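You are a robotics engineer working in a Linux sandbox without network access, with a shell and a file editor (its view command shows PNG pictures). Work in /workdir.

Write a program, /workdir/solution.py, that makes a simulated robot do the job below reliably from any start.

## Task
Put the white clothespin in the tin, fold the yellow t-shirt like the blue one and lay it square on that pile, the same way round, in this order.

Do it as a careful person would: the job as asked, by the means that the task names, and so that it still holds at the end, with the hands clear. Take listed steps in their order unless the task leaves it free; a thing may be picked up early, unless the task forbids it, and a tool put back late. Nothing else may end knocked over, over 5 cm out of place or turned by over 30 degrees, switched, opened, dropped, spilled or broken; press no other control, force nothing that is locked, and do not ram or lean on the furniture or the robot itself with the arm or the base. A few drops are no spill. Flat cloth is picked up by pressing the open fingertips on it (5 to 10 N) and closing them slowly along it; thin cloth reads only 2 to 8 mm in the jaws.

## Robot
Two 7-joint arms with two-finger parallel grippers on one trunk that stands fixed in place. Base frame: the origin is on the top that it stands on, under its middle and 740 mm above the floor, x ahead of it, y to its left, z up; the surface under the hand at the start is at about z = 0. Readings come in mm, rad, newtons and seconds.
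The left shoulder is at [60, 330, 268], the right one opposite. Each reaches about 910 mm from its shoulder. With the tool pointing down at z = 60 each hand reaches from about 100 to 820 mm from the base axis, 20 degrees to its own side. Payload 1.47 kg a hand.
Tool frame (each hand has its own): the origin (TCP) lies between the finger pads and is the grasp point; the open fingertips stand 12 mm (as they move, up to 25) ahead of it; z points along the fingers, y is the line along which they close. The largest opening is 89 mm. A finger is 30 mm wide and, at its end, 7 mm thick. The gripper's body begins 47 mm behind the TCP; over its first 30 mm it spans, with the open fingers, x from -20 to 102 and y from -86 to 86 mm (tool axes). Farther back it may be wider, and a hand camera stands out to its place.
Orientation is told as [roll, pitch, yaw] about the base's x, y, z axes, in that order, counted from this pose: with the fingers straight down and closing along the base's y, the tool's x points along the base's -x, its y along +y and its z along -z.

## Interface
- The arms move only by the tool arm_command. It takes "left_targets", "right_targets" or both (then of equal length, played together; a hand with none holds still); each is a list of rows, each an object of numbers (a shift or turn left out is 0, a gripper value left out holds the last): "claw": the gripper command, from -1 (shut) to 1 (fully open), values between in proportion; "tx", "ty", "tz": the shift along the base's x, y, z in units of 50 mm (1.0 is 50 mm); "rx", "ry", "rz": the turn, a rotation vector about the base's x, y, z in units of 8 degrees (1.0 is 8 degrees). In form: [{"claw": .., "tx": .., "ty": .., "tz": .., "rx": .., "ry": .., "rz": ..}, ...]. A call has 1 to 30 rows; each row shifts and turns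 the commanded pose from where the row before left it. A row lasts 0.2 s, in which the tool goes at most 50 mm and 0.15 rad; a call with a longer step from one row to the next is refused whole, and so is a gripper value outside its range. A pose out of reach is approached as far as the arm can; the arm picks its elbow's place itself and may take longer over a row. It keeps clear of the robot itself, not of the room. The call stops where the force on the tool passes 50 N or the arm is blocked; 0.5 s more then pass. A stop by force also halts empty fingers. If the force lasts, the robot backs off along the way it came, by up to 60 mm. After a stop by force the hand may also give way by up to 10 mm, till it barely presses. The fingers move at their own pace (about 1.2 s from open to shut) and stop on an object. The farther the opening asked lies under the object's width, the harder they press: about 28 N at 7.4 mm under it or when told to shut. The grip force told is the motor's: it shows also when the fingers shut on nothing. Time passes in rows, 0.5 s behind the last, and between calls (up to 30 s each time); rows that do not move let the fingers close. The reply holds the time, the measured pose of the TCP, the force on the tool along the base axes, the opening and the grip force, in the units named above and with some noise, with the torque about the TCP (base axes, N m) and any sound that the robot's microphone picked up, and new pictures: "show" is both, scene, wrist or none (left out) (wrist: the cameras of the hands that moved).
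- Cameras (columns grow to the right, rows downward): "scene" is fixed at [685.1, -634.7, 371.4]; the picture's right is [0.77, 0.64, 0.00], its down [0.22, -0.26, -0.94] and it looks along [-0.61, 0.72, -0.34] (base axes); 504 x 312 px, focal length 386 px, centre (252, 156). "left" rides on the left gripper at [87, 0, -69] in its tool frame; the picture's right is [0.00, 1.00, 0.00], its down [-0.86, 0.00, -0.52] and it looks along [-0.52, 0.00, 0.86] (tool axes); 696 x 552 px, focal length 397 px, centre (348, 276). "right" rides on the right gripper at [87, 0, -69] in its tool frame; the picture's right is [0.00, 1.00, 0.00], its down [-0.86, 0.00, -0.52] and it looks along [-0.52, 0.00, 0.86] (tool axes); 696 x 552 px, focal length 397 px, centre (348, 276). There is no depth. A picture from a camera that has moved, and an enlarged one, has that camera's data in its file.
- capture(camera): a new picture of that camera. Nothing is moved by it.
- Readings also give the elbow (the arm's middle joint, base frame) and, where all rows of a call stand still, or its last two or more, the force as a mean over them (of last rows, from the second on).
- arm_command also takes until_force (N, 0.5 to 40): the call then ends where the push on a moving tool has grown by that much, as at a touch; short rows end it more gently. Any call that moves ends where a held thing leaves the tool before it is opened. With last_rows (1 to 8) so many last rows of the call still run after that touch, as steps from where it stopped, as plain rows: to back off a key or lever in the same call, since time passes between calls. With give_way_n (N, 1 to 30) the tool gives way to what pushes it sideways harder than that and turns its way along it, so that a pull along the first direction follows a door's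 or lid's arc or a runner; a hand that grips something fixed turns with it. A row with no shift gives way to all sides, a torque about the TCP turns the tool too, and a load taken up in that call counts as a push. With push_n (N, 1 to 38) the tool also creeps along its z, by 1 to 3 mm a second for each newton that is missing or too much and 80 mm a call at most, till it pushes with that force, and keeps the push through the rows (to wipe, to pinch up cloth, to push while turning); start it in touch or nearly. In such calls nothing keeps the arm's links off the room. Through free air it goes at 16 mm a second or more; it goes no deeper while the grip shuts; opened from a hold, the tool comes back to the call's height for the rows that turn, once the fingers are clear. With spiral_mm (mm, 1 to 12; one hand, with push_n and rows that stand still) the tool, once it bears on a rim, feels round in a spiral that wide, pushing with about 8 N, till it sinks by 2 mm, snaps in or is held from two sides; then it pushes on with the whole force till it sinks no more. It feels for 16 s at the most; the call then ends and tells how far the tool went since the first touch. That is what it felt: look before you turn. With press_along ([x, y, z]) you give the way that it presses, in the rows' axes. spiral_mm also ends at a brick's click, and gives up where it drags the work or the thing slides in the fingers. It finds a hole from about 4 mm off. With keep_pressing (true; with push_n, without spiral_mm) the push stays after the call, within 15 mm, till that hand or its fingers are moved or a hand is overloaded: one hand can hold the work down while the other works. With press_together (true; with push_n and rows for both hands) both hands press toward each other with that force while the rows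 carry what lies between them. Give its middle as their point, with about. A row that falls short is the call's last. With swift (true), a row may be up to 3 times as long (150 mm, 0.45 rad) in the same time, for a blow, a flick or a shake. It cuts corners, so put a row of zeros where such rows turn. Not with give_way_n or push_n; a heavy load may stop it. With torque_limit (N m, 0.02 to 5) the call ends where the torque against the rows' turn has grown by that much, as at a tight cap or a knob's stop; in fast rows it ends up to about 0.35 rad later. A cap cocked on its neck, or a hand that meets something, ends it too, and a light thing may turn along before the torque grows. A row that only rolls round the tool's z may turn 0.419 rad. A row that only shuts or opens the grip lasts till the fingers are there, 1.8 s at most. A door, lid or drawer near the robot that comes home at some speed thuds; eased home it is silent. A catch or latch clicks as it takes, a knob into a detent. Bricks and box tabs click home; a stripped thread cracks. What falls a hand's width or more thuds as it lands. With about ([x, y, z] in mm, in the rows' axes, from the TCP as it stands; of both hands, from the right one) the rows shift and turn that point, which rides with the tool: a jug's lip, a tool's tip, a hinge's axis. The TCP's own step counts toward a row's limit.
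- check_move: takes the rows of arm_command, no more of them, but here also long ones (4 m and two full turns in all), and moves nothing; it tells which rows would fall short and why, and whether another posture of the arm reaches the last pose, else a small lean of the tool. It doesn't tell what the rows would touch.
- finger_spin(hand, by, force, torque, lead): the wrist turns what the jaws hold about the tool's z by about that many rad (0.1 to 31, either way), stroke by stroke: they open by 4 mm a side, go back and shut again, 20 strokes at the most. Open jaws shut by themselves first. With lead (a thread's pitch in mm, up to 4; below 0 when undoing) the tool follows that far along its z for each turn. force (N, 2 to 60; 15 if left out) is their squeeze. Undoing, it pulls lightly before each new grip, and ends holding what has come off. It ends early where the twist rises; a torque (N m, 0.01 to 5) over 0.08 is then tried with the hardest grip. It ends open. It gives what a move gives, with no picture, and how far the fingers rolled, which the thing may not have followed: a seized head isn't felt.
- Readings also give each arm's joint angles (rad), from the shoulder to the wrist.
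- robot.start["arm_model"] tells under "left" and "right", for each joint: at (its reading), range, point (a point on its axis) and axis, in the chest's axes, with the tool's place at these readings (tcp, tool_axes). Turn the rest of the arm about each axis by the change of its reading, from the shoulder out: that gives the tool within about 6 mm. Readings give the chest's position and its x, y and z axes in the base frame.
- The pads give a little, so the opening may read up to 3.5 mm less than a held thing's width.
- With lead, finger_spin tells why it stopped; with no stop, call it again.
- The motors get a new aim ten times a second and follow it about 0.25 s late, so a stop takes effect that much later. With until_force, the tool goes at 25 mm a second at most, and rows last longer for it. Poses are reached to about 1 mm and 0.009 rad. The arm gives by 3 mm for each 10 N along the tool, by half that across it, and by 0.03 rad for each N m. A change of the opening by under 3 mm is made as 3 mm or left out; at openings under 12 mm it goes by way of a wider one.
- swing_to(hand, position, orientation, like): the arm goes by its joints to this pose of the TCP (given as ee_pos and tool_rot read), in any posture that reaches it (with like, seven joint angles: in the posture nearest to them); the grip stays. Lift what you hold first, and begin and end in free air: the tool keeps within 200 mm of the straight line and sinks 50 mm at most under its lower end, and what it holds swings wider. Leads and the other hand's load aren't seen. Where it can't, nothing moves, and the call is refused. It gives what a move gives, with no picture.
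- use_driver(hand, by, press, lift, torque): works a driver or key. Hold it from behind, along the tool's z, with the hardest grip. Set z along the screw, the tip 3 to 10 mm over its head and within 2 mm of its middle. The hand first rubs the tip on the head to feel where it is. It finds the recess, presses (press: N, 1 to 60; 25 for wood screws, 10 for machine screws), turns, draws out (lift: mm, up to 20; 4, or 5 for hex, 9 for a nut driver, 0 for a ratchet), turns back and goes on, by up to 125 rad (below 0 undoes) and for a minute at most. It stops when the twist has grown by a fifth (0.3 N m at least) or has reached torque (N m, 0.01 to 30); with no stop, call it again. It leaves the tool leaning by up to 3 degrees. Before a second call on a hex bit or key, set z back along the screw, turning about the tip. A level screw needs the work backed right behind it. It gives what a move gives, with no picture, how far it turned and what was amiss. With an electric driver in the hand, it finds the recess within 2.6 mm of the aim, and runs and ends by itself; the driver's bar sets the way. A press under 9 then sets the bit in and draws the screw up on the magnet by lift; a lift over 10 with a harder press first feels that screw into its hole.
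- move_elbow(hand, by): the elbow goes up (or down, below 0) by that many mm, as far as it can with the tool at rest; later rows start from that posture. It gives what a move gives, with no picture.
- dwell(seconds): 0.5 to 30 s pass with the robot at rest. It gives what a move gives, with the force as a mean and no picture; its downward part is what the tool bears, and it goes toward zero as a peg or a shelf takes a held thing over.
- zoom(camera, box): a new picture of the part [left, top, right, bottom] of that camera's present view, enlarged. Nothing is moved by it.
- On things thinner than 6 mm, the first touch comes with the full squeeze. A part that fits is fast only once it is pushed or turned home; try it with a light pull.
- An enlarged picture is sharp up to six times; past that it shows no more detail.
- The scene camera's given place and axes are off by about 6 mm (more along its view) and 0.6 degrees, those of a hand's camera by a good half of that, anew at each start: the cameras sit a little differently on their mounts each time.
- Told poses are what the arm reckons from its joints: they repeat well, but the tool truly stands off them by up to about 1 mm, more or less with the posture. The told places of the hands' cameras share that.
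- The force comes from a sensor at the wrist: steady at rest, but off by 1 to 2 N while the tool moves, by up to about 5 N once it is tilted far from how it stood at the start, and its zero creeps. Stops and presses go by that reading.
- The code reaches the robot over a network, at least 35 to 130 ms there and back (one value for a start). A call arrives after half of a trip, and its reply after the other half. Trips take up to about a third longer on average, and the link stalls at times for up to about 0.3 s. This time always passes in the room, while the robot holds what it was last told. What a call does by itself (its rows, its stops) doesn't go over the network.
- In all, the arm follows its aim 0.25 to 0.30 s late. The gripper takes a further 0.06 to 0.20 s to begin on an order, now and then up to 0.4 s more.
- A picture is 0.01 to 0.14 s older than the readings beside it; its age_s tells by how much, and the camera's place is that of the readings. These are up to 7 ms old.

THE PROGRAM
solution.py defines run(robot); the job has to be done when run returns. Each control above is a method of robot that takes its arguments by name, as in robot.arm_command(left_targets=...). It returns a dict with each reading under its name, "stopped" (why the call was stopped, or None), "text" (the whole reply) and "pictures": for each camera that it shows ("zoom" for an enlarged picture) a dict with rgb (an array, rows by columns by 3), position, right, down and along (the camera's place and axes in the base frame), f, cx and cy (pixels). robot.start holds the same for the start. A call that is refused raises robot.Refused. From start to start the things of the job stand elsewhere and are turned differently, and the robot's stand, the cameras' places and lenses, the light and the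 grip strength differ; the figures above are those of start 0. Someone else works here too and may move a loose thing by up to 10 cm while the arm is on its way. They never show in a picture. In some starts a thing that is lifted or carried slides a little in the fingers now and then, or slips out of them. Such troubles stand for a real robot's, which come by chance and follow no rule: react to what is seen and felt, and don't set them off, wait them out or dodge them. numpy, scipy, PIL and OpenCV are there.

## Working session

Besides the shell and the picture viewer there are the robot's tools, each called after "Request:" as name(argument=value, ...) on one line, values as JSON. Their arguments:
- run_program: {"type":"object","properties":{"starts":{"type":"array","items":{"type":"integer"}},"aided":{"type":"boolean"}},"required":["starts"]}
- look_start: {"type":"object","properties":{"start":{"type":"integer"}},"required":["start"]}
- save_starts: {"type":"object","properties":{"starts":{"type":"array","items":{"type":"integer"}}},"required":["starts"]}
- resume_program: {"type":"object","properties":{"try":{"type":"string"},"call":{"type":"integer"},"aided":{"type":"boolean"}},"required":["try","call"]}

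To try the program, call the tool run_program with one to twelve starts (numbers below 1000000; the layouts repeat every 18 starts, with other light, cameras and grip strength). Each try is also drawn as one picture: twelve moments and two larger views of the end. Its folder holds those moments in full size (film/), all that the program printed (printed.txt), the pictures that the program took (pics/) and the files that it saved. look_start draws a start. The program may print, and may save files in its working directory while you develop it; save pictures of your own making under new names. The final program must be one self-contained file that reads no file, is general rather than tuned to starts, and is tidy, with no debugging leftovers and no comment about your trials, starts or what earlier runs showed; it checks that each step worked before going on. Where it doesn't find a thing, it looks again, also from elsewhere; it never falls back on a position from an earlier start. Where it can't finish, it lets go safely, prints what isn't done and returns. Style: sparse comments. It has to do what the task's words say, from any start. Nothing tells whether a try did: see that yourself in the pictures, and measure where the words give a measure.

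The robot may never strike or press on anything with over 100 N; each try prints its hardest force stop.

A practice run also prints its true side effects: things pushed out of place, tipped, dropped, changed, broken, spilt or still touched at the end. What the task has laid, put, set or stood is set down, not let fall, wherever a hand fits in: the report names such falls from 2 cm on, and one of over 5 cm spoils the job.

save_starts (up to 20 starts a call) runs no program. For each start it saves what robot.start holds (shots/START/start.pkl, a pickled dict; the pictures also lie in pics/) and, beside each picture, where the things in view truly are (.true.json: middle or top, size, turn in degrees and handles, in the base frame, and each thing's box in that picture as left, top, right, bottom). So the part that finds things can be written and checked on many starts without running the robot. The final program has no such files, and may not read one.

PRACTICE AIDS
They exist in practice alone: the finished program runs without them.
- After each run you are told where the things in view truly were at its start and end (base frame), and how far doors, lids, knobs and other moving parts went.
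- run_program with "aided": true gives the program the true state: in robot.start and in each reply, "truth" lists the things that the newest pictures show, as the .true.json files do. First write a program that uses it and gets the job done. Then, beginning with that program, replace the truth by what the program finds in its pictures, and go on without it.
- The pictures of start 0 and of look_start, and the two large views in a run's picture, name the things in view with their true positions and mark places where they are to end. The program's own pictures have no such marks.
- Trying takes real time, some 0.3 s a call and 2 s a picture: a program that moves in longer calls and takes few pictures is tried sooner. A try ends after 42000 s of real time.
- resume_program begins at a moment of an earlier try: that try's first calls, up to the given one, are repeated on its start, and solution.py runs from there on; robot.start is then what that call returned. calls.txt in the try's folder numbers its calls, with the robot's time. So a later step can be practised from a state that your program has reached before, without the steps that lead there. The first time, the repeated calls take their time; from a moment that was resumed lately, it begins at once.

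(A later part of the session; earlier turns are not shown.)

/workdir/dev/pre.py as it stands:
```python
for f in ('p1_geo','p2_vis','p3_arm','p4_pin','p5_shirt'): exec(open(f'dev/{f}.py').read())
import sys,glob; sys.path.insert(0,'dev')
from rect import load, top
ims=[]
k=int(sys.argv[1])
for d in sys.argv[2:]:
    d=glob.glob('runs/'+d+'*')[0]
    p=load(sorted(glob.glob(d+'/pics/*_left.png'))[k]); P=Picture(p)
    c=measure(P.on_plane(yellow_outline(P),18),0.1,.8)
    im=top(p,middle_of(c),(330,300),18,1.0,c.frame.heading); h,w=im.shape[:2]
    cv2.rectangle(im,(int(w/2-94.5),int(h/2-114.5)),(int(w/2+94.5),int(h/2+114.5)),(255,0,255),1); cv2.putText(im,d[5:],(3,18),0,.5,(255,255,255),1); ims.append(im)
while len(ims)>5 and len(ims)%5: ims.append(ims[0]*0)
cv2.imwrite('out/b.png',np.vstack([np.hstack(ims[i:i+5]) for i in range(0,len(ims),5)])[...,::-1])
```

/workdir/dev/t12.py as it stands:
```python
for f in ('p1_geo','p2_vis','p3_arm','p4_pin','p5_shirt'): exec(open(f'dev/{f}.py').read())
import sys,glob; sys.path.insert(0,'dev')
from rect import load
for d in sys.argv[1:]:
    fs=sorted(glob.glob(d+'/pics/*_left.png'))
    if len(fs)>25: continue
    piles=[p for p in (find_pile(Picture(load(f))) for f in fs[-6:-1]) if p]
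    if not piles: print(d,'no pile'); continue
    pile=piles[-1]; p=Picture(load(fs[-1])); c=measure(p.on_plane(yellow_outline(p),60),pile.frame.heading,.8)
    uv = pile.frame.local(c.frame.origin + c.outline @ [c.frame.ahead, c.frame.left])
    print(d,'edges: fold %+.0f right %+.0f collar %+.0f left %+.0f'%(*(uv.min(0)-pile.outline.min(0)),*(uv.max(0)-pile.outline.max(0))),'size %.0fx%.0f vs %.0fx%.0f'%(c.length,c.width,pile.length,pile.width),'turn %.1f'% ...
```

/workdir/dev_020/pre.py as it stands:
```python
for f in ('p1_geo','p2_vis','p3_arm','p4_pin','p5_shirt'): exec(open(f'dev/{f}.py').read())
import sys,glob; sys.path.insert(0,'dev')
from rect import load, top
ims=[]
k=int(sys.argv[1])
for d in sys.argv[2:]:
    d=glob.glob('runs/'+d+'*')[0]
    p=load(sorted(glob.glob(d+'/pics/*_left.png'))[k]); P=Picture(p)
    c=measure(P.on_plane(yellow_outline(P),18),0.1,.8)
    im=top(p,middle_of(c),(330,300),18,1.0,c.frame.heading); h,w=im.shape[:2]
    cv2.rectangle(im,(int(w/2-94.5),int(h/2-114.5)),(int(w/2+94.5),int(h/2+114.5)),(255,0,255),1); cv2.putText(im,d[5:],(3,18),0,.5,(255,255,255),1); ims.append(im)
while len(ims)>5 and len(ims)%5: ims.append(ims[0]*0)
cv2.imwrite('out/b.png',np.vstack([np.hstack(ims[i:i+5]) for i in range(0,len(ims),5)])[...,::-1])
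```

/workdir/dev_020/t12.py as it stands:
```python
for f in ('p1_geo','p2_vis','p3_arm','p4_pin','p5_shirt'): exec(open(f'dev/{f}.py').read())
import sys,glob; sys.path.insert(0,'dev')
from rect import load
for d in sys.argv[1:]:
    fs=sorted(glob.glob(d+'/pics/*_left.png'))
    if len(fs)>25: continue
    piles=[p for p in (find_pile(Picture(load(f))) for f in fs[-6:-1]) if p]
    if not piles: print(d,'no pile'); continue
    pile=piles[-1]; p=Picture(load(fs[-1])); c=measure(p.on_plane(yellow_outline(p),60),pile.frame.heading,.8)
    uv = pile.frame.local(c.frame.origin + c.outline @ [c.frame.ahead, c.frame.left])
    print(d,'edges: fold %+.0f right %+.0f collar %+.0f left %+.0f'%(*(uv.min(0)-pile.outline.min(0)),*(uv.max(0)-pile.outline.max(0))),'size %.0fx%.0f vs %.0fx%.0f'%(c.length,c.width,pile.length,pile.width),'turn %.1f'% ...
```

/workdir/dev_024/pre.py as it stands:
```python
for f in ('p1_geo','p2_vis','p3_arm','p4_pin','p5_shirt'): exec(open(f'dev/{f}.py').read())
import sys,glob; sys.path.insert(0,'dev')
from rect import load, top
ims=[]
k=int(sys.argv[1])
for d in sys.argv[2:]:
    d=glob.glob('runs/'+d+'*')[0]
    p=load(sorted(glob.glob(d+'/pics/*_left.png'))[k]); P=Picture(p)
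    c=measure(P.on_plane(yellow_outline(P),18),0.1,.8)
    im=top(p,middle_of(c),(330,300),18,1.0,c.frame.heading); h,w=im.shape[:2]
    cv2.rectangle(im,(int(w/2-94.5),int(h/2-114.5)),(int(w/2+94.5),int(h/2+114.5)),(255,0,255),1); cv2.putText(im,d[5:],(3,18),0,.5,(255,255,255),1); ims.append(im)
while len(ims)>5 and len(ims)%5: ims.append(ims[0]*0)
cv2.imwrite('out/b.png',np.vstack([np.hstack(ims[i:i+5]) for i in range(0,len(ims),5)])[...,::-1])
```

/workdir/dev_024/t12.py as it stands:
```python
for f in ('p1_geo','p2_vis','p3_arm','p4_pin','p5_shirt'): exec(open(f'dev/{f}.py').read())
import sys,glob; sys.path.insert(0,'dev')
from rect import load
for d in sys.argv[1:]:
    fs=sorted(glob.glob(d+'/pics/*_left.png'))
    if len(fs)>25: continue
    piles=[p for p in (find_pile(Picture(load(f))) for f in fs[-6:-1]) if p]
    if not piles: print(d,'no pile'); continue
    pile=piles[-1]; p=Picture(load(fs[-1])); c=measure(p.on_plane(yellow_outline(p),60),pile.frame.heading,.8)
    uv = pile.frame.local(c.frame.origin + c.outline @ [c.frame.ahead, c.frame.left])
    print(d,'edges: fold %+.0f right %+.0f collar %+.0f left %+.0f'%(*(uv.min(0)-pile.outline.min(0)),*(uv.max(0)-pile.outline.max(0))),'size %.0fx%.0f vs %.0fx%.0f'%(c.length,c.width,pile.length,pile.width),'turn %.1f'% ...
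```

Request:
run_program(starts=[396,397,398,399,400,401,402,403,406,408,411,413], aided=false)

```text
start 396: the program ran to its end; ended at 202 s after 117 calls; force stops 0; side effects: none; picture: runs/040_start396/film.png
truly, at the start (base frame, mm): white clothespin middle [358.0, -301.0, 8.0], turned 19.0 degrees; tin top [224.0, 244.0, 4.0], turned -75.0 degrees; yellow t-shirt middle [416.0, -39.0, 2.0], its own corners (two of the hem, then the upper outer ends) [[166.0, 98.0, 2.0], [206.0, -233.0, 2.0], [561.0, -276.0, 3.0], [499.0, 225.0, 3.0]], the middle of its top edge [617.0, -15.0, 2.0], 100% lying open; spout cup middle [235.0, -378.0, 14.0], turned -90.0 degrees; folded blue t-shirt middle [467.0, 365.0, 31.0], turned -95.0 degrees; drinking disc middle [375.0, -443.0, 11.0], turned -90.0 degrees; folded green t-shirt middle [465.0, 364.0, 10.0], turned -98.0 degrees; pump cover middle [220.0, -452.0, 15.0], turned -90.0 degrees; red tin middle [224.0, 244.0, 18.0], turned -75.0 degrees
truly, at the end (base frame, mm): white clothespin middle [215.0, 241.0, 12.0], turned 107.0 degrees; tin top [224.0, 244.0, 4.0], turned -75.0 degrees; yellow t-shirt middle [458.0, 366.0, 54.0], its own corners (two of the hem, then the upper outer ends) [[556.0, 407.0, 46.0], [554.0, 349.0, 52.0], [498.0, 342.0, 51.0], [482.0, 425.0, 62.0]], the middle of its top edge [571.0, 358.0, 44.0], 26% lying open; folded blue t-shirt middle [467.0, 365.0, 31.0], turned -95.0 degrees; drinking disc middle [375.0, -443.0, 11.0], turned -90.0 degrees; spout cup middle [235.0, -378.0, 14.0], turned -90.0 degrees; folded green t-shirt middle [465.0, 364.0, 10.0], turned -98.0 degrees; pump cover middle [220.0, -452.0, 15.0], turned -90.0 degrees; pink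 clothespin middle [246.0, 260.0, 12.0], turned -72.0 degrees; pump motor middle [225.0, -515.0, 11.0], turned -90.0 degrees; red tin middle [224.0, 244.0, 18.0], turned -75.0 degrees; fountain bowl middle [310.0, -650.0, 30.0], turned -90.0 degrees

start 397: the program ran to its end; ended at 204 s after 120 calls; force stops 0; side effects: none; picture: runs/040_start397/film.png
truly, at the start (base frame, mm): white clothespin middle [113.0, -159.0, 8.0], turned -128.0 degrees; tin top [211.0, 384.0, 4.0], turned -76.0 degrees; yellow t-shirt middle [366.0, 11.0, 2.0], its own corners (two of the hem, then the upper outer ends) [[116.0, 148.0, 2.0], [156.0, -183.0, 2.0], [511.0, -226.0, 3.0], [449.0, 275.0, 3.0]], the middle of its top edge [567.0, 35.0, 2.0], 100% lying open; folded blue t-shirt middle [453.0, 408.0, 31.0], turned -102.0 degrees; folded green t-shirt middle [451.0, 408.0, 10.0], turned -104.0 degrees; pink clothespin middle [234.0, 400.0, 12.0], turned -73.0 degrees; red tin middle [211.0, 384.0, 18.0], turned -76.0 degrees; drinking disc middle [325.0, -393.0, 11.0], turned -90.0 degrees; spout cup middle [185.0, -328.0, 14.0], turned -90.0 degrees
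truly, at the end (base frame, mm): white clothespin middle [204.0, 380.0, 12.0], turned -76.0 degrees; tin top [211.0, 384.0, 4.0], turned -76.0 degrees; yellow t-shirt middle [442.0, 412.0, 54.0], its own corners (two of the hem, then the upper outer ends) [[535.0, 410.0, 52.0], [534.0, 377.0, 48.0], [483.0, 362.0, 65.0], [488.0, 434.0, 51.0]], the middle of its top edge [553.0, 394.0, 43.0], 26% lying open; folded blue t-shirt middle [453.0, 408.0, 31.0], turned -102.0 degrees; drinking disc middle [325.0, -393.0, 11.0], turned -90.0 degrees; folded green t-shirt middle [451.0, 408.0, 10.0], turned -104.0 degrees; pink clothespin middle [234.0, 400.0, 12.0], turned -73.0 degrees; red tin middle [211.0, 384.0, 18.0], turned -76.0 degrees; spout cup middle [185.0, -328.0, 14.0], turned -90.0 degrees; pump cover middle [170.0, -402.0, 15.0], turned -90.0 degrees; pump motor middle [175.0, -465.0, 11.0], turned -90.0 degrees; fountain bowl middle [260.0, -600.0, 30.0], turned -90.0 degrees; fountain leaflet middle [553.0, -650.0, 133.0], turned -90.0 degrees

start 398: the program ran to its end; ended at 212 s after 110 calls; force stops 0; side effects: none; picture: runs/040_start398/film.png
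truly, at the start (base frame, mm): white clothespin middle [119.0, 121.0, 8.0], turned -5.0 degrees; yellow t-shirt middle [416.0, 261.0, 2.0], its own corners (two of the hem, then the upper outer ends) [[166.0, 398.0, 2.0], [207.0, 67.0, 2.0], [561.0, 24.0, 3.0], [499.0, 525.0, 3.0]], the middle of its top edge [617.0, 285.0, 2.0], 100% lying open; folded blue t-shirt middle [455.0, 663.0, 31.0], turned -82.0 degrees; folded green t-shirt middle [455.0, 671.0, 10.0], turned -84.0 degrees; drinking disc middle [375.0, -143.0, 11.0], turned -90.0 degrees; spout cup middle [235.0, -78.0, 14.0], turned -90.0 degrees; red tin middle [116.0, 619.0, 18.0], turned -117.0 degrees; pump cover middle [220.0, -152.0, 15.0], turned -90.0 degrees; pump motor middle [225.0, -215.0, 11.0], turned -90.0 degrees
truly, at the end (base frame, mm): white clothespin middle [108.0, 621.0, 12.0], turned -117.0 degrees; tin top [116.0, 619.0, 4.0], turned -117.0 degrees; yellow t-shirt middle [446.0, 656.0, 54.0], its own corners (two of the hem, then the upper outer ends) [[537.0, 709.0, 48.0], [535.0, 650.0, 52.0], [501.0, 629.0, 62.0], [486.0, 688.0, 50.0]], the middle of its top edge [550.0, 687.0, 43.0], 27% lying open; fountain bowl middle [310.0, -350.0, 30.0], turned -90.0 degrees; fountain leaflet middle [604.0, -400.0, 133.0], turned -90.0 degrees; filter holder middle [375.0, -560.0, 11.0], turned -65.0 degrees; foam sleeve middle [225.0, -563.0, 13.0], turned -90.0 degrees; pump motor middle [225.0, -215.0, 11.0], turned -90.0 degrees; drinking disc middle [375.0, -143.0, 11.0], turned -90.0 degrees; folded blue t-shirt middle [455.0, 663.0, 31.0], turned -82.0 degrees; pump cover middle [220.0, -152.0, 15.0], turned -90.0 degrees; charcoal cartridge middle [225.0, -642.0, 8.0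], turned -90.0 degrees; folded green t-shirt middle [455.0, 671.0, 10.0], turned -84.0 degrees; pink clothespin middle [144.0, 616.0, 12.0], turned -114.0 degrees

start 399: the program ran to its end; ended at 213 s after 111 calls; force stops 0; side effects: none; picture: runs/040_start399/film.png
truly, at the start (base frame, mm): white clothespin middle [106.0, 104.0, 8.0], turned 3.0 degrees; tin top [134.0, 611.0, 4.0], turned -105.0 degrees; yellow t-shirt middle [416.0, 261.0, 2.0], its own corners (two of the hem, then the upper outer ends) [[166.0, 398.0, 2.0], [207.0, 67.0, 2.0], [561.0, 24.0, 3.0], [500.0, 525.0, 3.0]], the middle of its top edge [618.0, 285.0, 2.0], 100% lying open; drinking disc middle [375.0, -143.0, 11.0], turned -90.0 degrees; spout cup middle [235.0, -78.0, 14.0], turned -90.0 degrees; folded blue t-shirt middle [448.0, 676.0, 31.0], turned -89.0 degrees; pump cover middle [220.0, -152.0, 15.0], turned -90.0 degrees; folded green t-shirt middle [447.0, 679.0, 10.0], turned -91.0 degrees; pump motor middle [225.0, -215.0, 11.0], turned -90.0 degrees; red tin middle [134.0, 611.0, 18.0], turned -105.0 degrees; fountain bowl middle [310.0, -350.0, 30.0], turned -90.0 degrees
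truly, at the end (base frame, mm): white clothespin middle [125.0, 612.0, 12.0], turned -105.0 degrees; tin top [134.0, 611.0, 4.0], turned -105.0 degrees; yellow t-shirt middle [438.0, 679.0, 54.0], its own corners (two of the hem, then the upper outer ends) [[536.0, 716.0, 48.0], [543.0, 665.0, 47.0], [480.0, 743.0, 51.0], [471.0, 661.0, 56.0]], the middle of its top edge [547.0, 679.0, 46.0], 26% lying open; fountain bowl middle [310.0, -350.0, 30.0], turned -90.0 degrees; filter holder middle [375.0, -560.0, 11.0], turned -65.0 degrees; foam sleeve middle [225.0, -563.0, 13.0], turned -90.0 degrees; pump motor middle [225.0, -215.0, 11.0], turned -90.0 degrees; drinking disc middle [375.0, -143.0, 11.0], turned -90.0 degrees; pump cover middle [220.0, -152.0, 15.0], turned -90.0 degrees; folded blue t-shirt middle [448.0, 676.0, 31.0], turned -89.0 degrees; charcoal cartridge middle [225.0, -642.0, 8.0], turned -90.0 degrees; pink clothespin middle [162.0, 614.0, 12.0], turned -102.0 degrees; folded green t-shirt middle [447.0, 679.0, 10.0], turned -91.0 degrees; red tin middle [134.0, 611.0, 18.0], turned -105.0 degrees

start 400: the program ran to its end; ended at 202 s after 116 calls; force stops 0; side effects: none; picture: runs/040_start400/film.png
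truly, at the start (base frame, mm): white clothespin middle [226.0, -291.0, 8.0], turned 0.0 degrees; yellow t-shirt middle [416.0, -39.0, 2.0], its own corners (two of the hem, then the upper outer ends) [[166.0, 98.0, 2.0], [206.0, -233.0, 2.0], [561.0, -276.0, 3.0], [499.0, 225.0, 3.0]], the middle of its top edge [617.0, -15.0, 2.0], 100% lying open; spout cup middle [235.0, -378.0, 14.0], turned -90.0 degrees; folded blue t-shirt middle [480.0, 376.0, 31.0], turned -85.0 degrees; drinking disc middle [375.0, -443.0, 11.0], turned -90.0 degrees; folded green t-shirt middle [480.0, 382.0, 10.0], turned -87.0 degrees; red tin middle [223.0, 279.0, 18.0], turned -112.0 degrees; pump cover middle [220.0, -452.0, 15.0], turned -90.0 degrees; pump motor middle [225.0, -515.0, 11.0], turned -90.0 degrees
truly, at the end (base frame, mm): white clothespin middle [212.0, 282.0, 12.0], turned -112.0 degrees; tin top [223.0, 279.0, 4.0], turned -112.0 degrees; yellow t-shirt middle [467.0, 379.0, 53.0], its own corners (two of the hem, then the upper outer ends) [[556.0, 433.0, 46.0], [562.0, 369.0, 50.0], [509.0, 365.0, 54.0], [503.0, 416.0, 61.0]], the middle of its top edge [580.0, 386.0, 44.0], 27% lying open; drinking disc middle [375.0, -443.0, 11.0], turned -90.0 degrees; spout cup middle [235.0, -378.0, 14.0], turned -90.0 degrees; pump cover middle [220.0, -452.0, 15.0], turned -90.0 degrees; pink clothespin middle [251.0, 279.0, 12.0], turned -109.0 degrees; pump motor middle [225.0, -515.0, 11.0], turned -90.0 degrees; red tin middle [223.0, 279.0, 18.0], turned -112.0 degrees; fountain bowl middle [310.0, -650.0, 30.0], turned -90.0 degrees

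start 401: the program ran to its end; ended at 204 s after 111 calls; force stops 0; side effects: none; picture: runs/040_start401/film.png
truly, at the start (base frame, mm): white clothespin middle [45.0, 98.0, 8.0], turned -93.0 degrees; tin top [118.0, 599.0, 4.0], turned -90.0 degrees; yellow t-shirt middle [416.0, 261.0, 2.0], its own corners (two of the hem, then the upper outer ends) [[166.0, 398.0, 2.0], [207.0, 67.0, 2.0], [561.0, 24.0, 3.0], [500.0, 525.0, 3.0]], the middle of its top edge [618.0, 285.0, 2.0], 100% lying open; drinking disc middle [375.0, -143.0, 11.0], turned -90.0 degrees; folded blue t-shirt middle [488.0, 653.0, 31.0], turned -99.0 degrees; spout cup middle [235.0, -78.0, 14.0], turned -90.0 degrees; folded green t-shirt middle [486.0, 652.0, 10.0], turned -102.0 degrees; pink clothespin middle [144.0, 608.0, 12.0], turned -87.0 degrees; red tin middle [118.0, 599.0, 18.0], turned -90.0 degrees
truly, at the end (base frame, mm): white clothespin middle [108.0, 606.0, 12.0], turned 90.0 degrees; tin top [118.0, 599.0, 4.0], turned -90.0 degrees; yellow t-shirt middle [476.0, 653.0, 53.0], its own corners (two of the hem, then the upper outer ends) [[578.0, 686.0, 47.0], [574.0, 626.0, 48.0], [519.0, 707.0, 51.0], [515.0, 616.0, 54.0]], the middle of its top edge [586.0, 632.0, 45.0], 27% lying open; fountain bowl middle [310.0, -350.0, 30.0], turned -90.0 degrees; fountain leaflet middle [604.0, -400.0, 133.0], turned -90.0 degrees; filter holder middle [375.0, -560.0, 11.0], turned -65.0 degrees; foam sleeve middle [225.0, -563.0, 13.0], turned -90.0 degrees; pump motor middle [225.0, -215.0, 11.0], turned -90.0 degrees; drinking disc middle [375.0, -143.0, 11.0], turned -90.0 degrees; folded blue t-shirt middle [488.0, 653.0, 31.0],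 turned -99.0 degrees; pump cover middle [220.0, -152.0, 15.0], turned -90.0 degrees; charcoal cartridge middle [225.0, -642.0, 8.0], turned -90.0 degrees; folded green t-shirt middle [486.0, 652.0, 10.0], turned -102.0 degrees; pink clothespin middle [144.0, 608.0, 12.0], turned -87.0 degrees; red tin middle [118.0, 599.0, 18.0], turned -90.0 degrees

start 402: the program ran to its end; ended at 208 s after 118 calls; force stops 0; side effects: none; picture: runs/040_start402/film.png
truly, at the start (base frame, mm): white clothespin middle [116.0, -228.0, 8.0], turned 18.0 degrees; yellow t-shirt middle [416.0, -39.0, 2.0], its own corners (two of the hem, then the upper outer ends) [[166.0, 98.0, 2.0], [206.0, -233.0, 2.0], [561.0, -276.0, 3.0], [499.0, 225.0, 3.0]], the middle of its top edge [617.0, -15.0, 2.0], 100% lying open; folded blue t-shirt middle [474.0, 380.0, 31.0], turned -88.0 degrees; folded green t-shirt middle [473.0, 384.0, 10.0], turned -91.0 degrees; spout cup middle [235.0, -378.0, 14.0], turned -90.0 degrees; drinking disc middle [375.0, -443.0, 11.0], turned -90.0 degrees; red tin middle [234.0, 327.0, 18.0], turned -57.0 degrees; pump cover middle [220.0, -452.0, 15.0], turned -90.0 degrees
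truly, at the end (base frame, mm): white clothespin middle [229.0, 321.0, 12.0], turned -57.0 degrees; tin top [234.0, 327.0, 4.0], turned -57.0 degrees; yellow t-shirt middle [468.0, 382.0, 53.0], its own corners (two of the hem, then the upper outer ends) [[563.0, 427.0, 53.0], [570.0, 367.0, 48.0], [513.0, 367.0, 50.0], [489.0, 420.0, 63.0]], the middle of its top edge [573.0, 377.0, 48.0], 26% lying open; folded blue t-shirt middle [474.0, 380.0, 31.0], turned -88.0 degrees; drinking disc middle [375.0, -443.0, 11.0], turned -90.0 degrees; spout cup middle [235.0, -378.0, 14.0], turned -90.0 degrees; pink clothespin middle [251.0, 350.0, 12.0], turned -54.0 degrees; folded green t-shirt middle [473.0, 384.0, 10.0], turned -91.0 degrees; pump cover middle [220.0, -452.0, 15.0], turned -90.0 degrees; red tin middle [234.0, 327.0, 18.0], turned -57.0 degrees; pump motor middle [225.0, -515.0, 11.0], turned -90.0 degrees; fountain bowl middle [310.0, -650.0, 30.0], turned -90.0 degrees

start 403: the program ran to its end; ended at 229 s after 127 calls; force stops 0; side effects: none; picture: runs/040_start403/film.png
truly, at the start (base frame, mm): white clothespin middle [323.0, -314.0, 8.0], turned 24.0 degrees; yellow t-shirt middle [366.0, -89.0, 2.0], its own corners (two of the hem, then the upper outer ends) [[116.0, 48.0, 2.0], [156.0, -283.0, 2.0], [511.0, -326.0, 3.0], [449.0, 175.0, 3.0]], the middle of its top edge [567.0, -65.0, 2.0], 100% lying open; folded blue t-shirt middle [407.0, 299.0, 31.0], turned -75.0 degrees; folded green t-shirt middle [405.0, 308.0, 10.0], turned -78.0 degrees; drinking disc middle [325.0, -493.0, 11.0], turned -90.0 degrees
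truly, at the end (base frame, mm): white clothespin middle [54.0, 161.0, 12.0], turned 109.0 degrees; tin top [62.0, 167.0, 4.0], turned -71.0 degrees; yellow t-shirt middle [394.0, 299.0, 54.0], its own corners (two of the hem, then the upper outer ends) [[482.0, 352.0, 47.0], [497.0, 307.0, 49.0], [433.0, 293.0, 51.0], [403.0, 356.0, 62.0]], the middle of its top edge [503.0, 327.0, 43.0], 26% lying open; folded blue t-shirt middle [407.0, 299.0, 31.0], turned -75.0 degrees; folded green t-shirt middle [405.0, 308.0, 10.0], turned -78.0 degrees; drinking disc middle [325.0, -493.0, 11.0], turned -90.0 degrees; spout cup middle [185.0, -428.0, 14.0], turned -90.0 degrees; pump cover middle [170.0, -502.0, 15.0], turned -90.0 degrees; pump motor middle [175.0, -565.0, 11.0], turned -90.0 degrees; fountain bowl middle [260.0, -700.0, 30.0], turned -90.0 degrees

start 406: the program ran to its end; ended at 195 s after 107 calls; force stops 0; side effects: none; picture: runs/040_start406/film.png
truly, at the start (base frame, mm): white clothespin middle [348.0, 58.0, 8.0], turned -2.0 degrees; tin top [138.0, 601.0, 4.0], turned -125.0 degrees; yellow t-shirt middle [416.0, 261.0, 2.0], its own corners (two of the hem, then the upper outer ends) [[166.0, 398.0, 2.0], [207.0, 67.0, 2.0], [561.0, 24.0, 3.0], [500.0, 525.0, 3.0]], the middle of its top edge [618.0, 285.0, 2.0], 100% lying open; drinking disc middle [375.0, -143.0, 11.0], turned -90.0 degrees; folded blue t-shirt middle [486.0, 644.0, 31.0], turned -74.0 degrees; folded green t-shirt middle [485.0, 652.0, 10.0], turned -77.0 degrees; pink clothespin middle [165.0, 594.0, 12.0], turned -122.0 degrees; pump cover middle [220.0, -152.0, 15.0], turned -90.0 degrees; red tin middle [138.0, 601.0, 18.0],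 turned -125.0 degrees; pump motor middle [225.0, -215.0, 11.0], turned -90.0 degrees
truly, at the end (base frame, mm): white clothespin middle [133.0, 607.0, 12.0], turned 55.0 degrees; tin top [138.0, 601.0, 4.0], turned -125.0 degrees; yellow t-shirt middle [475.0, 637.0, 55.0], its own corners (two of the hem, then the upper outer ends) [[557.0, 704.0, 49.0], [573.0, 659.0, 47.0], [521.0, 633.0, 60.0], [500.0, 665.0, 54.0]], the middle of its top edge [582.0, 666.0, 44.0], 26% lying open; fountain bowl middle [310.0, -350.0, 30.0], turned -90.0 degrees; fountain leaflet middle [604.0, -400.0, 133.0], turned -90.0 degrees; filter holder middle [375.0, -560.0, 11.0], turned -65.0 degrees; foam sleeve middle [225.0, -563.0, 13.0], turned -90.0 degrees; pump motor middle [225.0, -215.0, 11.0], turned -90.0 degrees; folded blue t-shirt middle [486.0, 644.0, 31.0], turned -74.0 degrees; drinking disc middle [375.0, -143.0, 11.0], turned -90.0 degrees; pink clothespin middle [166.0, 593.0, 12.0], turned -121.0 degrees; pump cover middle [220.0, -152.0, 15.0], turned -90.0 degrees; charcoal cartridge middle [225.0, -642.0, 8.0], turned -90.0 degrees; folded green t-shirt middle [485.0, 652.0, 10.0], turned -77.0 degrees; red tin middle [138.0, 601.0, 18.0], turned -125.0 degrees

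start 408: the program ran to its end; ended at 200 s after 118 calls; force stops 0; side effects: none; picture: runs/040_start408/film.png
truly, at the start (base frame, mm): white clothespin middle [242.0, -372.0, 8.0], turned 173.0 degrees; yellow t-shirt middle [416.0, -89.0, 2.0], its own corners (two of the hem, then the upper outer ends) [[166.0, 48.0, 2.0], [207.0, -283.0, 2.0], [561.0, -326.0, 3.0], [499.0, 175.0, 3.0]], the middle of its top edge [617.0, -65.0, 2.0], 100% lying open; fountain bowl middle [310.0, -700.0, 30.0], turned -90.0 degrees; pump motor middle [225.0, -565.0, 11.0], turned -90.0 degrees; folded blue t-shirt middle [509.0, 299.0, 31.0], turned -82.0 degrees; foam sleeve middle [225.0, -913.0, 13.0], turned -90.0 degrees; red tin middle [278.0, 208.0, 18.0], turned -66.0 degrees; pump cover middle [220.0, -502.0, 15.0], turned -90.0 degrees; folded green t-shirt middle [509.0, 308.0, 10.0], turned -84.0 degrees; charcoal cartridge middle [225.0, -992.0, 8.0], turned -90.0 degrees; spout cup middle [235.0, -428.0, 14.0], turned -90.0 degrees; filter holder middle [375.0, -910.0, 11.0], turned -65.0 degrees; drinking disc middle [375.0, -493.0, 11.0], turned -90.0 degrees
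truly, at the end (base frame, mm): white clothespin middle [270.0, 204.0, 12.0], turned -67.0 degrees; tin top [278.0, 209.0, 4.0], turned -66.0 degrees; yellow t-shirt middle [499.0, 296.0, 54.0], its own corners (two of the hem, then the upper outer ends) [[580.0, 368.0, 43.0], [592.0, 293.0, 48.0], [547.0, 266.0, 51.0], [526.0, 353.0, 59.0]], the middle of its top edge [614.0, 315.0, 43.0], 27% lying open; spout cup middle [235.0, -428.0, 14.0], turned -90.0 degrees; drinking disc middle [375.0, -493.0, 11.0], turned -90.0 degrees; folded blue t-shirt middle [509.0, 299.0, 31.0], turned -82.0 degrees; pump cover middle [220.0, -502.0, 15.0], turned -90.0 degrees; pink clothespin middle [298.0, 228.0, 12.0], turned -63.0 degrees; folded green t-shirt middle [509.0, 308.0, 10.0], turned -84.0 degrees; red tin middle [278.0, 209.0, 18.0], turned -66.0 degrees; pump motor middle [225.0, -565.0, 11.0], turned -90.0 degrees; fountain bowl middle [310.0, -700.0, 30.0], turned -90.0 degrees

start 411: the program ran to its end; ended at 203 s after 107 calls; force stops 0; side effects: none; picture: runs/040_start411/film.png
truly, at the start (base frame, mm): white clothespin middle [235.0, -2.0, 8.0], turned -25.0 degrees; yellow t-shirt middle [416.0, 261.0, 2.0], its own corners (two of the hem, then the upper outer ends) [[166.0, 398.0, 2.0], [207.0, 67.0, 2.0], [561.0, 24.0, 3.0], [499.0, 525.0, 3.0]], the middle of its top edge [617.0, 285.0, 2.0], 100% lying open; folded blue t-shirt middle [463.0, 655.0, 31.0], turned -99.0 degrees; folded green t-shirt middle [461.0, 653.0, 10.0], turned -102.0 degrees; spout cup middle [235.0, -78.0, 14.0], turned -90.0 degrees; red tin middle [174.0, 594.0, 18.0], turned -95.0 degrees; drinking disc middle [375.0, -143.0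, 11.0], turned -90.0 degrees; pump cover middle [220.0, -152.0, 15.0], turned -90.0 degrees
truly, at the end (base frame, mm): white clothespin middle [165.0, 596.0, 12.0], turned 86.0 degrees; tin top [174.0, 594.0, 4.0], turned -95.0 degrees; yellow t-shirt middle [448.0, 658.0, 54.0], its own corners (two of the hem, then the upper outer ends) [[553.0, 684.0, 47.0], [539.0, 618.0, 50.0], [499.0, 674.0, 57.0], [476.0, 637.0, 54.0]], the middle of its top edge [557.0, 642.0, 43.0], 27% lying open; fountain bowl middle [310.0, -350.0, 30.0], turned -90.0 degrees; filter holder middle [375.0, -560.0, 11.0], turned -65.0 degrees; foam sleeve middle [225.0, -563.0, 13.0], turned -90.0 degrees; pump motor middle [225.0, -215.0, 11.0], turned -90.0 degrees; pink clothespin middle [201.0, 602.0, 12.0], turned -92.0 degrees; drinking disc middle [375.0, -143.0, 11.0], turned -90.0 degrees; red tin middle [174.0, 594.0, 18.0], turned -95.0 degrees; pump cover middle [220.0, -152.0, 15.0], turned -90.0 degrees; charcoal cartridge middle [225.0, -642.0, 8.0], turned -90.0 degrees

start 413: the program ran to its end; ended at 202 s after 109 calls; force stops 0; side effects: none; picture: runs/040_start413/film.png
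truly, at the start (base frame, mm): white clothespin middle [160.0, 77.0, 8.0], turned -104.0 degrees; tin top [179.0, 563.0, 4.0], turned -86.0 degrees; yellow t-shirt middle [416.0, 261.0, 2.0], its own corners (two of the hem, then the upper outer ends) [[166.0, 398.0, 2.0], [207.0, 67.0, 2.0], [561.0, 24.0, 3.0], [499.0, 525.0, 3.0]], the middle of its top edge [617.0, 285.0, 2.0], 100% lying open; drinking disc middle [375.0, -143.0, 11.0], turned -90.0 degrees; folded blue t-shirt middle [493.0, 658.0, 31.0], turned -94.0 degrees; spout cup middle [235.0, -78.0, 14.0], turned -90.0 degrees; folded green t-shirt middle [492.0, 657.0, 10.0], turned -96.0 degrees; pump cover middle [220.0, -152.0, 15.0], turned -90.0 degrees; red tin middle [179.0, 563.0, 18.0], turned -86.0 degrees; pump motor middle [225.0, -215.0, 11.0], turned -90.0 degrees
truly, at the end (base frame, mm): white clothespin middle [170.0, 562.0, 12.0], turned 95.0 degrees; tin top [179.0, 563.0, 4.0], turned -86.0 degrees; yellow t-shirt middle [482.0, 660.0, 54.0], its own corners (two of the hem, then the upper outer ends) [[578.0, 685.0, 51.0], [572.0, 638.0, 58.0], [536.0, 657.0, 61.0], [526.0, 652.0, 65.0]], the middle of its top edge [592.0, 644.0, 49.0], 27% lying open; fountain bowl middle [310.0, -350.0, 30.0], turned -90.0 degrees; fountain leaflet middle [604.0, -400.0, 133.0], turned -90.0 degrees; filter holder middle [375.0, -560.0, 11.0], turned -65.0 degrees; foam sleeve middle [225.0, -563.0, 13.0], turned -90.0 degrees; pump motor middle [225.0, -215.0, 11.0], turned -90.0 degrees; pink clothespin middle [204.0, 575.0, 12.0], turned -83.0 degrees; red tin middle [179.0, 563.0, 18.0], turned -86.0 degrees; drinking disc middle [375.0, -143.0, 11.0], turned -90.0 degrees; pump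 cover middle [220.0, -152.0, 15.0], turned -90.0 degrees; folded blue t-shirt middle [493.0, 658.0, 31.0], turned -94.0 degrees; charcoal cartridge middle [225.0, -642.0, 8.0], turned -90.0 degrees
```

```bash
cd /workdir && for d in runs/040*; do echo "$d: $(cat $d/printed.txt)"; done; python3 dev/t12.py runs/040*; python3 dev/t17.py runs/040* | head -14; python3 dev/pre.py -1 $(ls runs | grep ^040)
```

```text
runs/040_start396: 
runs/040_start397: 
runs/040_start398: 
runs/040_start399: 
runs/040_start400: 
runs/040_start401: 
runs/040_start402: 
runs/040_start403: 
runs/040_start406: 
runs/040_start408: 
runs/040_start411: 
runs/040_start413: 
runs/040_start396 edges: fold -3 right -2 collar +12 left +5 size 228x174 vs 216x175 turn 3.0 fill 0.89
runs/040_start397 edges: fold -6 right -2 collar +6 left +3 size 229x174 vs 215x175 turn -0.7 fill 0.88
runs/040_start398 edges: fold -8 right -14 collar +5 left -2 size 225x179 vs 214x174 turn -2.3 fill 0.86
runs/040_start399 edges: fold -4 right +0 collar +3 left +1 size 225x175 vs 218x176 turn -0.8 fill 0.90
runs/040_start400 edges: fold -5 right +1 collar +9 left +7 size 233x178 vs 220x177 turn 0.3 fill 0.88
runs/040_start401 edges: fold -2 right -6 collar +5 left +7 size 224x182 vs 216x175 turn 2.3 fill 0.88
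runs/040_start402 edges: fold -2 right -9 collar +6 left +17 size 218x178 vs 213x172 turn 1.7 fill 0.82
runs/040_start403 edges: fold -1 right +1 collar +7 left +3 size 228x179 vs 220x178 turn 0.8 fill 0.90
runs/040_start406 edges: fold -5 right -8 collar +6 left +6 size 228x181 vs 218x176 turn 0.0 fill 0.85
runs/040_start408 edges: fold -4 right -4 collar +13 left +10 size 231x178 vs 216x175 turn 3.6 fill 0.86
runs/040_start411 edges: fold -11 right -17 collar +0 left +4 size 228x184 vs 217x176 turn -3.4 fill 0.85
runs/040_start413 edges: fold -9 right -9 collar +5 left +1 size 224x176 vs 217x176 turn -3.5 fill 0.87
start399     L3  pile 176 strip 160 158 162 164 167 165  packet 166 181 190  final 165 177 178  max 182 vs 181
start397     L1  pile 175 strip 150 152 154 158 162 160  packet 161 170 181  final 164 174 182  max 184 vs 179
start403     L7  pile 178 strip 162 161 159 162 164 163  packet 168 175 181  final 172 180 182  max 185 vs 183
start396     L0  pile 175 strip 154 156 158 160 161 160  packet 162 171 183  final 164 175 181  max 186 vs 179
start400     L4  pile 177 strip 166 162 162 163 166 164  packet 168 181 193  final 170 178 185  max 188 vs 182
start413     L17 pile 176 strip 161 163 164 165 168 170  packet 167 176 188  final 165 174 188  max 190 vs 180
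start398     L2  pile 174 strip 160 158 159 160 162 159  packet 161 176 187  final 166 182 189  max 191 vs 178
start401     L5  pile 175 strip 164 161 164 164 167 168  packet 167 183 197  final 165 184 189  max 192 vs 180
start408     L12 pile 175 strip 158 158 160 162 165 165  packet 167 178 188  final 170 180 191  max 194 vs 180
start406     L10 pile 176 strip 159 158 159 162 165 162  packet 165 182 193  final 170 183 194  max 195 vs 181
start402     L6  pile 172 strip 156 153 155 157 159 156  packet 160 178 193  final 160 182 202  max 203 vs 177
start411     L15 pile 176 strip 164 162 166 169 170 172  packet 170 184 194  final 170 185 199  max 203 vs 181
[175. 160. 158. 160. 162. 165. 164. 165. 178. 189. 167. 180. 188. 191.
 180.] [1.4 4.3 3.4 3.5 3.1 3.1 4.5 3.2 4.3 5.1 3.4 3.7 7.  6.6 1.6]
```

View /workdir/out/b.png

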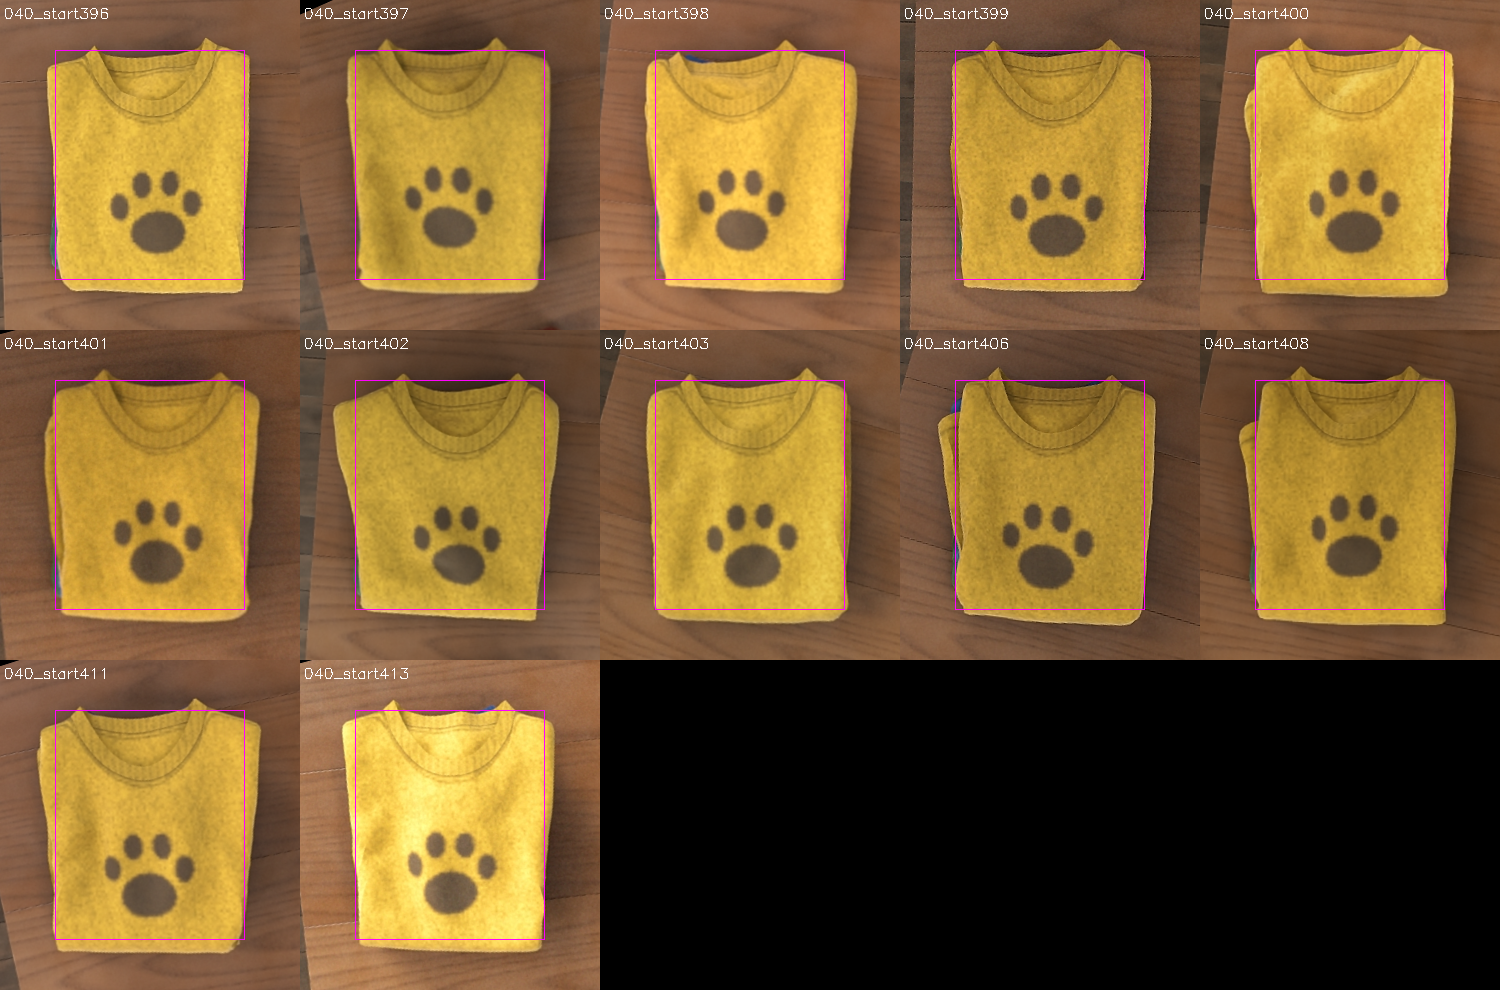

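```bash
cd /workdir && cat dev/pre.py; echo ------; cat dev/t17.py; echo ------; cat dev/t12.py; echo ------; ls runs/040_start406 runs/040_start406/pics | head -70
```

```text
for f in ('p1_geo','p2_vis','p3_arm','p4_pin','p5_shirt'): exec(open(f'dev/{f}.py').read())
import sys,glob; sys.path.insert(0,'dev')
from rect import load, top
ims=[]
k=int(sys.argv[1])
for d in sys.argv[2:]:
    d=glob.glob('runs/'+d+'*')[0]
    p=load(sorted(glob.glob(d+'/pics/*_left.png'))[k]); P=Picture(p)
    c=measure(P.on_plane(yellow_outline(P),18),0.1,.8)
    im=top(p,middle_of(c),(330,300),18,1.0,c.frame.heading); h,w=im.shape[:2]
    cv2.rectangle(im,(int(w/2-94.5),int(h/2-114.5)),(int(w/2+94.5),int(h/2+114.5)),(255,0,255),1); cv2.putText(im,d[5:],(3,18),0,.5,(255,255,255),1); ims.append(im)
while len(ims)>5 and len(ims)%5: ims.append(ims[0]*0)
cv2.imwrite('out/b.png',np.vstack([np.hstack(ims[i:i+5]) for i in range(0,len(ims),5)])[...,::-1])
------
for f in ('p1_geo','p2_vis','p3_arm','p4_pin','p5_shirt'): exec(open(f'dev/{f}.py').read())
import sys,glob; sys.path.insert(0,'dev')
from rect import load
rows=[]
for d in sys.argv[1:]:
    fs=sorted(glob.glob(d+'/pics/*_left.png'))
    P=[Picture(load(f)) for f in fs[-9:]]
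    pile=[p for p in map(find_pile,P[-6:-1]) if p][-1]
    strip=pk=None
    for p in P[:-1]:
        o=yellow_outline(p)
        if o is None or not p.whole(o): continue
        c=measure(p.on_plane(o,5),0.12,.85)
        if c.length>400 and np.ptp(c.outline[:,1])<230: strip=c
        if c.length<280 and pk is None: pk=measure(p.on_plane(o,15),0.12,.8)
    fin=measure(P[-1].on_plane(yellow_outline(P[-1]),60),pile.frame.heading,.8)
    w=lambda c,us: np.diff(spans(c.outline,0,us))[:,0].round().astype(int)
    uv=pile.frame.local(fin.frame.origin+fin.outline@[fin.frame.ahead,fin.frame.left])
    r=(round(pile.width),*w(strip,[30,120,215,300,350,395]),*w(pk,[30,110,175]),*w(fin,[30,110,175]),round(np.ptp(uv[:,1])),round(np.ptp(pile.outline[:,1])))
    rows.append((r,d[9:],int(d.split('start')[1])%18))
for r,d,l in sorted(rows,key=lambda r:r[0][-2]): print('%-12s L%-2d pile %d strip %d %d %d %d %d %d  packet %d %d %d  final %d %d %d  max %d vs %d'%(d,l,*r))
A=np.array([r for r,_,_ in rows],float); print(A.mean(0).round(),A.std(0).round(1)); print(np.corrcoef(A.T)[-2].round(2))
------
for f in ('p1_geo','p2_vis','p3_arm','p4_pin','p5_shirt'): exec(open(f'dev/{f}.py').read())
import sys,glob; sys.path.insert(0,'dev')
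from rect import load
for d in sys.argv[1:]:
    fs=sorted(glob.glob(d+'/pics/*_left.png'))
    if len(fs)>25: continue
    piles=[p for p in (find_pile(Picture(load(f))) for f in fs[-6:-1]) if p]
    if not piles: print(d,'no pile'); continue
    pile=piles[-1]; p=Picture(load(fs[-1])); c=measure(p.on_plane(yellow_outline(p),60),pile.frame.heading,.8)
    uv = pile.frame.local(c.frame.origin + c.outline @ [c.frame.ahead, c.frame.left])
    print(d,'edges: fold %+.0f right %+.0f collar %+.0f left %+.0f'%(*(uv.min(0)-pile.outline.min(0)),*(uv.max(0)-pile.outline.max(0))),'size %.0fx%.0f vs %.0fx%.0f'%(c.length,c.width,pile.length,pile.width),'turn %.1f'%math.degrees(c.frame.heading-pile.frame.heading),'fill %.2f'%(area(c.outline)/np.prod(tightest_box(c.outline)[1:])))
------
runs/040_start406:
calls.txt
film
film.png
pics
printed.txt
solution.py

runs/040_start406/pics:
000_left.json
000_left.png
000_right.json
000_right.png
000_scene.json
000_scene.png
003_left.json
003_left.png
008_left.json
008_left.png
011_left.json
011_left.png
015_left.json
015_left.png
024_left.json
024_left.png
035_left.json
035_left.png
037_left.json
037_left.png
042_left.json
042_left.png
045_left.json
045_left.png
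050_left.json
050_left.png
068_left.json
068_left.png
086_left.json
086_left.png
104_left.json
104_left.png
108_left.json
108_left.png
111_left.json
111_left.png
133_left.json
133_left.png
```

```bash
cd /workdir && sed -n 360,560p solution.py
```

```text
def row_count(pairs, step):
    return max(1, *(math.ceil(max(np.linalg.norm(b[0] - a[0]) / step,
                                  Rotation.from_matrix(b[1] @ a[1].T).magnitude() / 0.14)) for a, b in pairs))


def between(a, b, k):
    spin = Rotation.from_matrix(b[1] @ a[1].T).as_rotvec()
    return a[0] + (b[0] - a[0]) * k, turn(spin * k) @ a[1], b[2]


def rows_along(start, poses):
    rows = []
    for a, b in zip([start] + poses, poses):
        step = (b[0] - a[0]) / 50
        spin = Rotation.from_matrix(b[1] @ a[1].T).as_rotvec() / math.radians(8)
        rows.append(dict(zip(("tx", "ty", "tz", "rx", "ry", "rz"), map(float, (*step, *spin)))))
        if b[2] is not None:
            rows[-1]["claw"] = claw(b[2])
    return rows


def polar(hand, pose):
    """Radius, bearing and height about the arm's own base, the wrist's twist and the tool's tilt."""
    p, R = pose[:2]
    d = outward(hand, p)
    heading = bearing(R[:, 0])
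    tilt = Rotation.from_matrix(tool(heading).T @ R).as_rotvec()
    return np.array([np.linalg.norm(d), bearing(d), p[2], wrap(heading - bearing(d)), *tilt])


def from_polar(hand, c, width):
    xy = SHOULDER[hand][:2] + c[0] * np.array([math.cos(c[1]), math.sin(c[1])])
    return at(xy, c[2]), tool(c[1] + c[3]) @ turn(c[4:]), width


def in_front(pose):
    """Where a pose between the robot's posts is entered from and left to."""
    p = pose[0].copy()
    if np.linalg.norm(POSTS - p[:2], axis=1).min() < 210:
        p[0] = max(p[0], FRONT)
    return p, pose[1], pose[2]


class Arms:
    """Poses are (TCP, rotation matrix, opening or None)."""

    def __init__(self, robot):
        self.robot = robot
        self.state = robot.start
        self.mount_errors = {hand: [] for hand in HANDS}

    def note(self, reply):
        if "left_ee_pos" in reply:
            self.state = reply
        return reply

    def pose(self, hand):
        R = Rotation.from_euler("xyz", self.state[hand + "_tool_rot"]).as_matrix() @ DOWN
        return np.array(self.state[hand + "_ee_pos"], float), R, None

    def tip(self, hand):
        p, R, _ = self.pose(hand)
        return p + FINGERTIP * R[:, 2]

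    def width(self, hand):
        return float(self.state[hand + "_grip_width"])

    def push(self, hand):
        return float(self.state[hand + "_contact_force"][2])

    def holding(self, hand):
        return self.state[hand + "_grip_force"] > 3 and self.width(hand) > 1

    def turned_over(self, hand):
        return self.state[hand + "_joint angles"][5] < 0

    def look(self, hand):
        picture = Picture(self.note(self.robot.capture(camera=hand))["pictures"][hand])
        error = picture.mount_error() if self.width(hand) > OPEN - 2 else None
        if error is not None:
            self.mount_errors[hand].append(error)
        if self.mount_errors[hand]:
            picture.position += picture.axes @ np.median(self.mount_errors[hand], 0)
        return picture

    def command(self, rows, **options):
        return self.note(self.robot.arm_command(**{h + "_targets": r for h, r in rows.items()}, **options))

    def grip(self, widths):
        self.command({h: [{"claw": claw(w)}] for h, w in widths.items()})

    def play(self, paths, **options):
        """True if the paths were run to their ends."""
        rows = {h: rows_along(self.pose(h), path) for h, path in paths.items()}
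        for i in range(0, max(map(len, rows.values())), 30):
            if self.command({h: r[i:i + 30] for h, r in rows.items()}, **options)["stopped"]:
                return False
        return all(np.linalg.norm(self.pose(h)[0] - path[-1][0]) < 12 for h, path in paths.items())

    def go(self, ways, step=45.0, **options):
        """Straight from pose to pose, the hands in step."""
        last = {h: self.pose(h) for h in ways}
        paths = {h: [] for h in ways}
        for goals in zip(*ways.values()):
            n = row_count(zip(last.values(), goals), step)
            for h, goal in zip(ways, goals):
                paths[h] += [between(last[h], goal, (i + 1) / n) for i in range(n)]
                last[h] = goal
        return self.play(paths, **options)

    def route(self, hand, goal, n):
        """Round the arm's own base in n steps, which keeps the wrist within its range."""
        a, b = polar(hand, in_front(self.pose(hand))), polar(hand, in_front(goal))
        twist = self.state[hand + "_joint angles"][6] * (1 if hand == "left" else -1)
        a[3] = twist + wrap(a[3] - twist)
        return [from_polar(hand, a + (b - a) * i / n, goal[2]) for i in range(n + 1)] + [goal]

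    def swing(self, goals):
        for n in itertools.count(1):
            routes = {h: self.route(h, goal, n) for h, goal in goals.items()}
            if all(row_count(zip(route, route[1:-1]), 45) == 1 for route in routes.values()):
                return self.go(routes)

    def can_reach(self, hand, poses):
        """Whether the arm can swing to the first pose and go on through the others."""
        if max(stretch(hand, pose) for pose in poses) > 630 or abs(polar(hand, poses[0])[3]) > 2.95:
            return False
        rows = rows_along(self.pose(hand), self.route(hand, poses[0], 8) + poses[1:])
        return "fall short" not in self.robot.check_move(**{hand + "_targets": rows})["text"]

    def rise(self, hands, height, step=45.0):
        low = {h: self.pose(h) for h in hands if self.tip(h)[2] < height - 5}
        if low:
            self.go({h: [(p + UP * (height - self.tip(h)[2]), R, None)] for h, (p, R, _) in low.items()}, step)

    def set_down(self, hand):
        """Lowers whatever the hand holds until it bears, and lets go."""
        if self.holding(hand):
            p, R, _ = self.pose(hand)
            self.go({hand: [(p - UP * max(self.tip(hand)[2] - 6, 0), R, None)]}, step=5, until_force=3)
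            self.grip({hand: self.width(hand) + 20})
        self.rise([hand], 110)

    def get_clear(self, *hands):
        self.rise(hands, 55)
        cramped = [h for h in hands if self.tip(h)[2] < 125 and in_front(self.pose(h))[0][0] > self.pose(h)[0][0]]
        if cramped:
            self.go({h: [in_front(self.pose(h))] for h in cramped})
        self.rise(hands, 130)

    def withdraw(self, *hands):
        goals = {h: (at(SHOULDER[h] * [1, 1.2, 1] + [290, 0, 0], 330), tool(0), OPEN) for h in hands}
        if all(np.linalg.norm(self.pose(h)[0] - goal[0]) < 10 for h, goal in goals.items()):
            return True
        self.get_clear(*hands)
        return self.swing(goals)

    def turn_wrist_back(self, hand):
        """A wrist that has turned over loses reach; it is righted with the hand held out."""
        p, R, _ = self.pose(hand)
        held_out = tilted(R, outward(hand, p), 1.0)
        self.go({hand: [(p + WRIST * (held_out[:, 2] - R[:, 2]), held_out, None)]})
        q = self.state[hand + "_joint angles"]
        with contextlib.suppress(self.robot.Refused):
            self.note(self.robot.swing_to(hand=hand, position=self.state[hand + "_ee_pos"],
                                          orientation=self.state[hand + "_tool_rot"],
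                                          like=[*q[:4], wrap(q[4] + math.pi), abs(q[5]), wrap(q[6] + math.pi)]))
        self.go({hand: [(p, R, None)]})

    def raise_elbow(self, hand):
        """A sunken elbow gets in the other arm's way."""
        if self.state[hand + "_elbow"][2] < ELBOW_PARKED:
            with contextlib.suppress(self.robot.Refused):
                self.note(self.robot.move_elbow(hand=hand, by=300))

    def park(self, *hands):
        """Where one arm is in the other's way, both withdraw in turn."""
        if not self.withdraw(*hands):
            for hand in ("left", "right", "left"):
                self.withdraw(hand)
        for hand in hands:
            if self.turned_over(hand):
                self.turn_wrist_back(hand)
            self.raise_elbow(hand)

    def look_at(self, hand, target, distance, heading=None):
        """A picture from as straight above the target as the arm allows."""
        width = None if self.holding(hand) else OPEN
        if width and self.turned_over(hand):
            self.park(hand)
        self.get_clear(hand)
        radial = bearing(outward(hand, target))
        for way in (radial,) if heading is None else (heading, radial):
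            for pitch in (0.35, 0.55, 0.15, -0.05, -0.25, 0.75):
                pose = view_pose(target, way, distance, pitch, width)
                if self.can_reach(hand, [pose]):
                    self.swing({hand: pose})
                    return self.look(hand)
        return None
```

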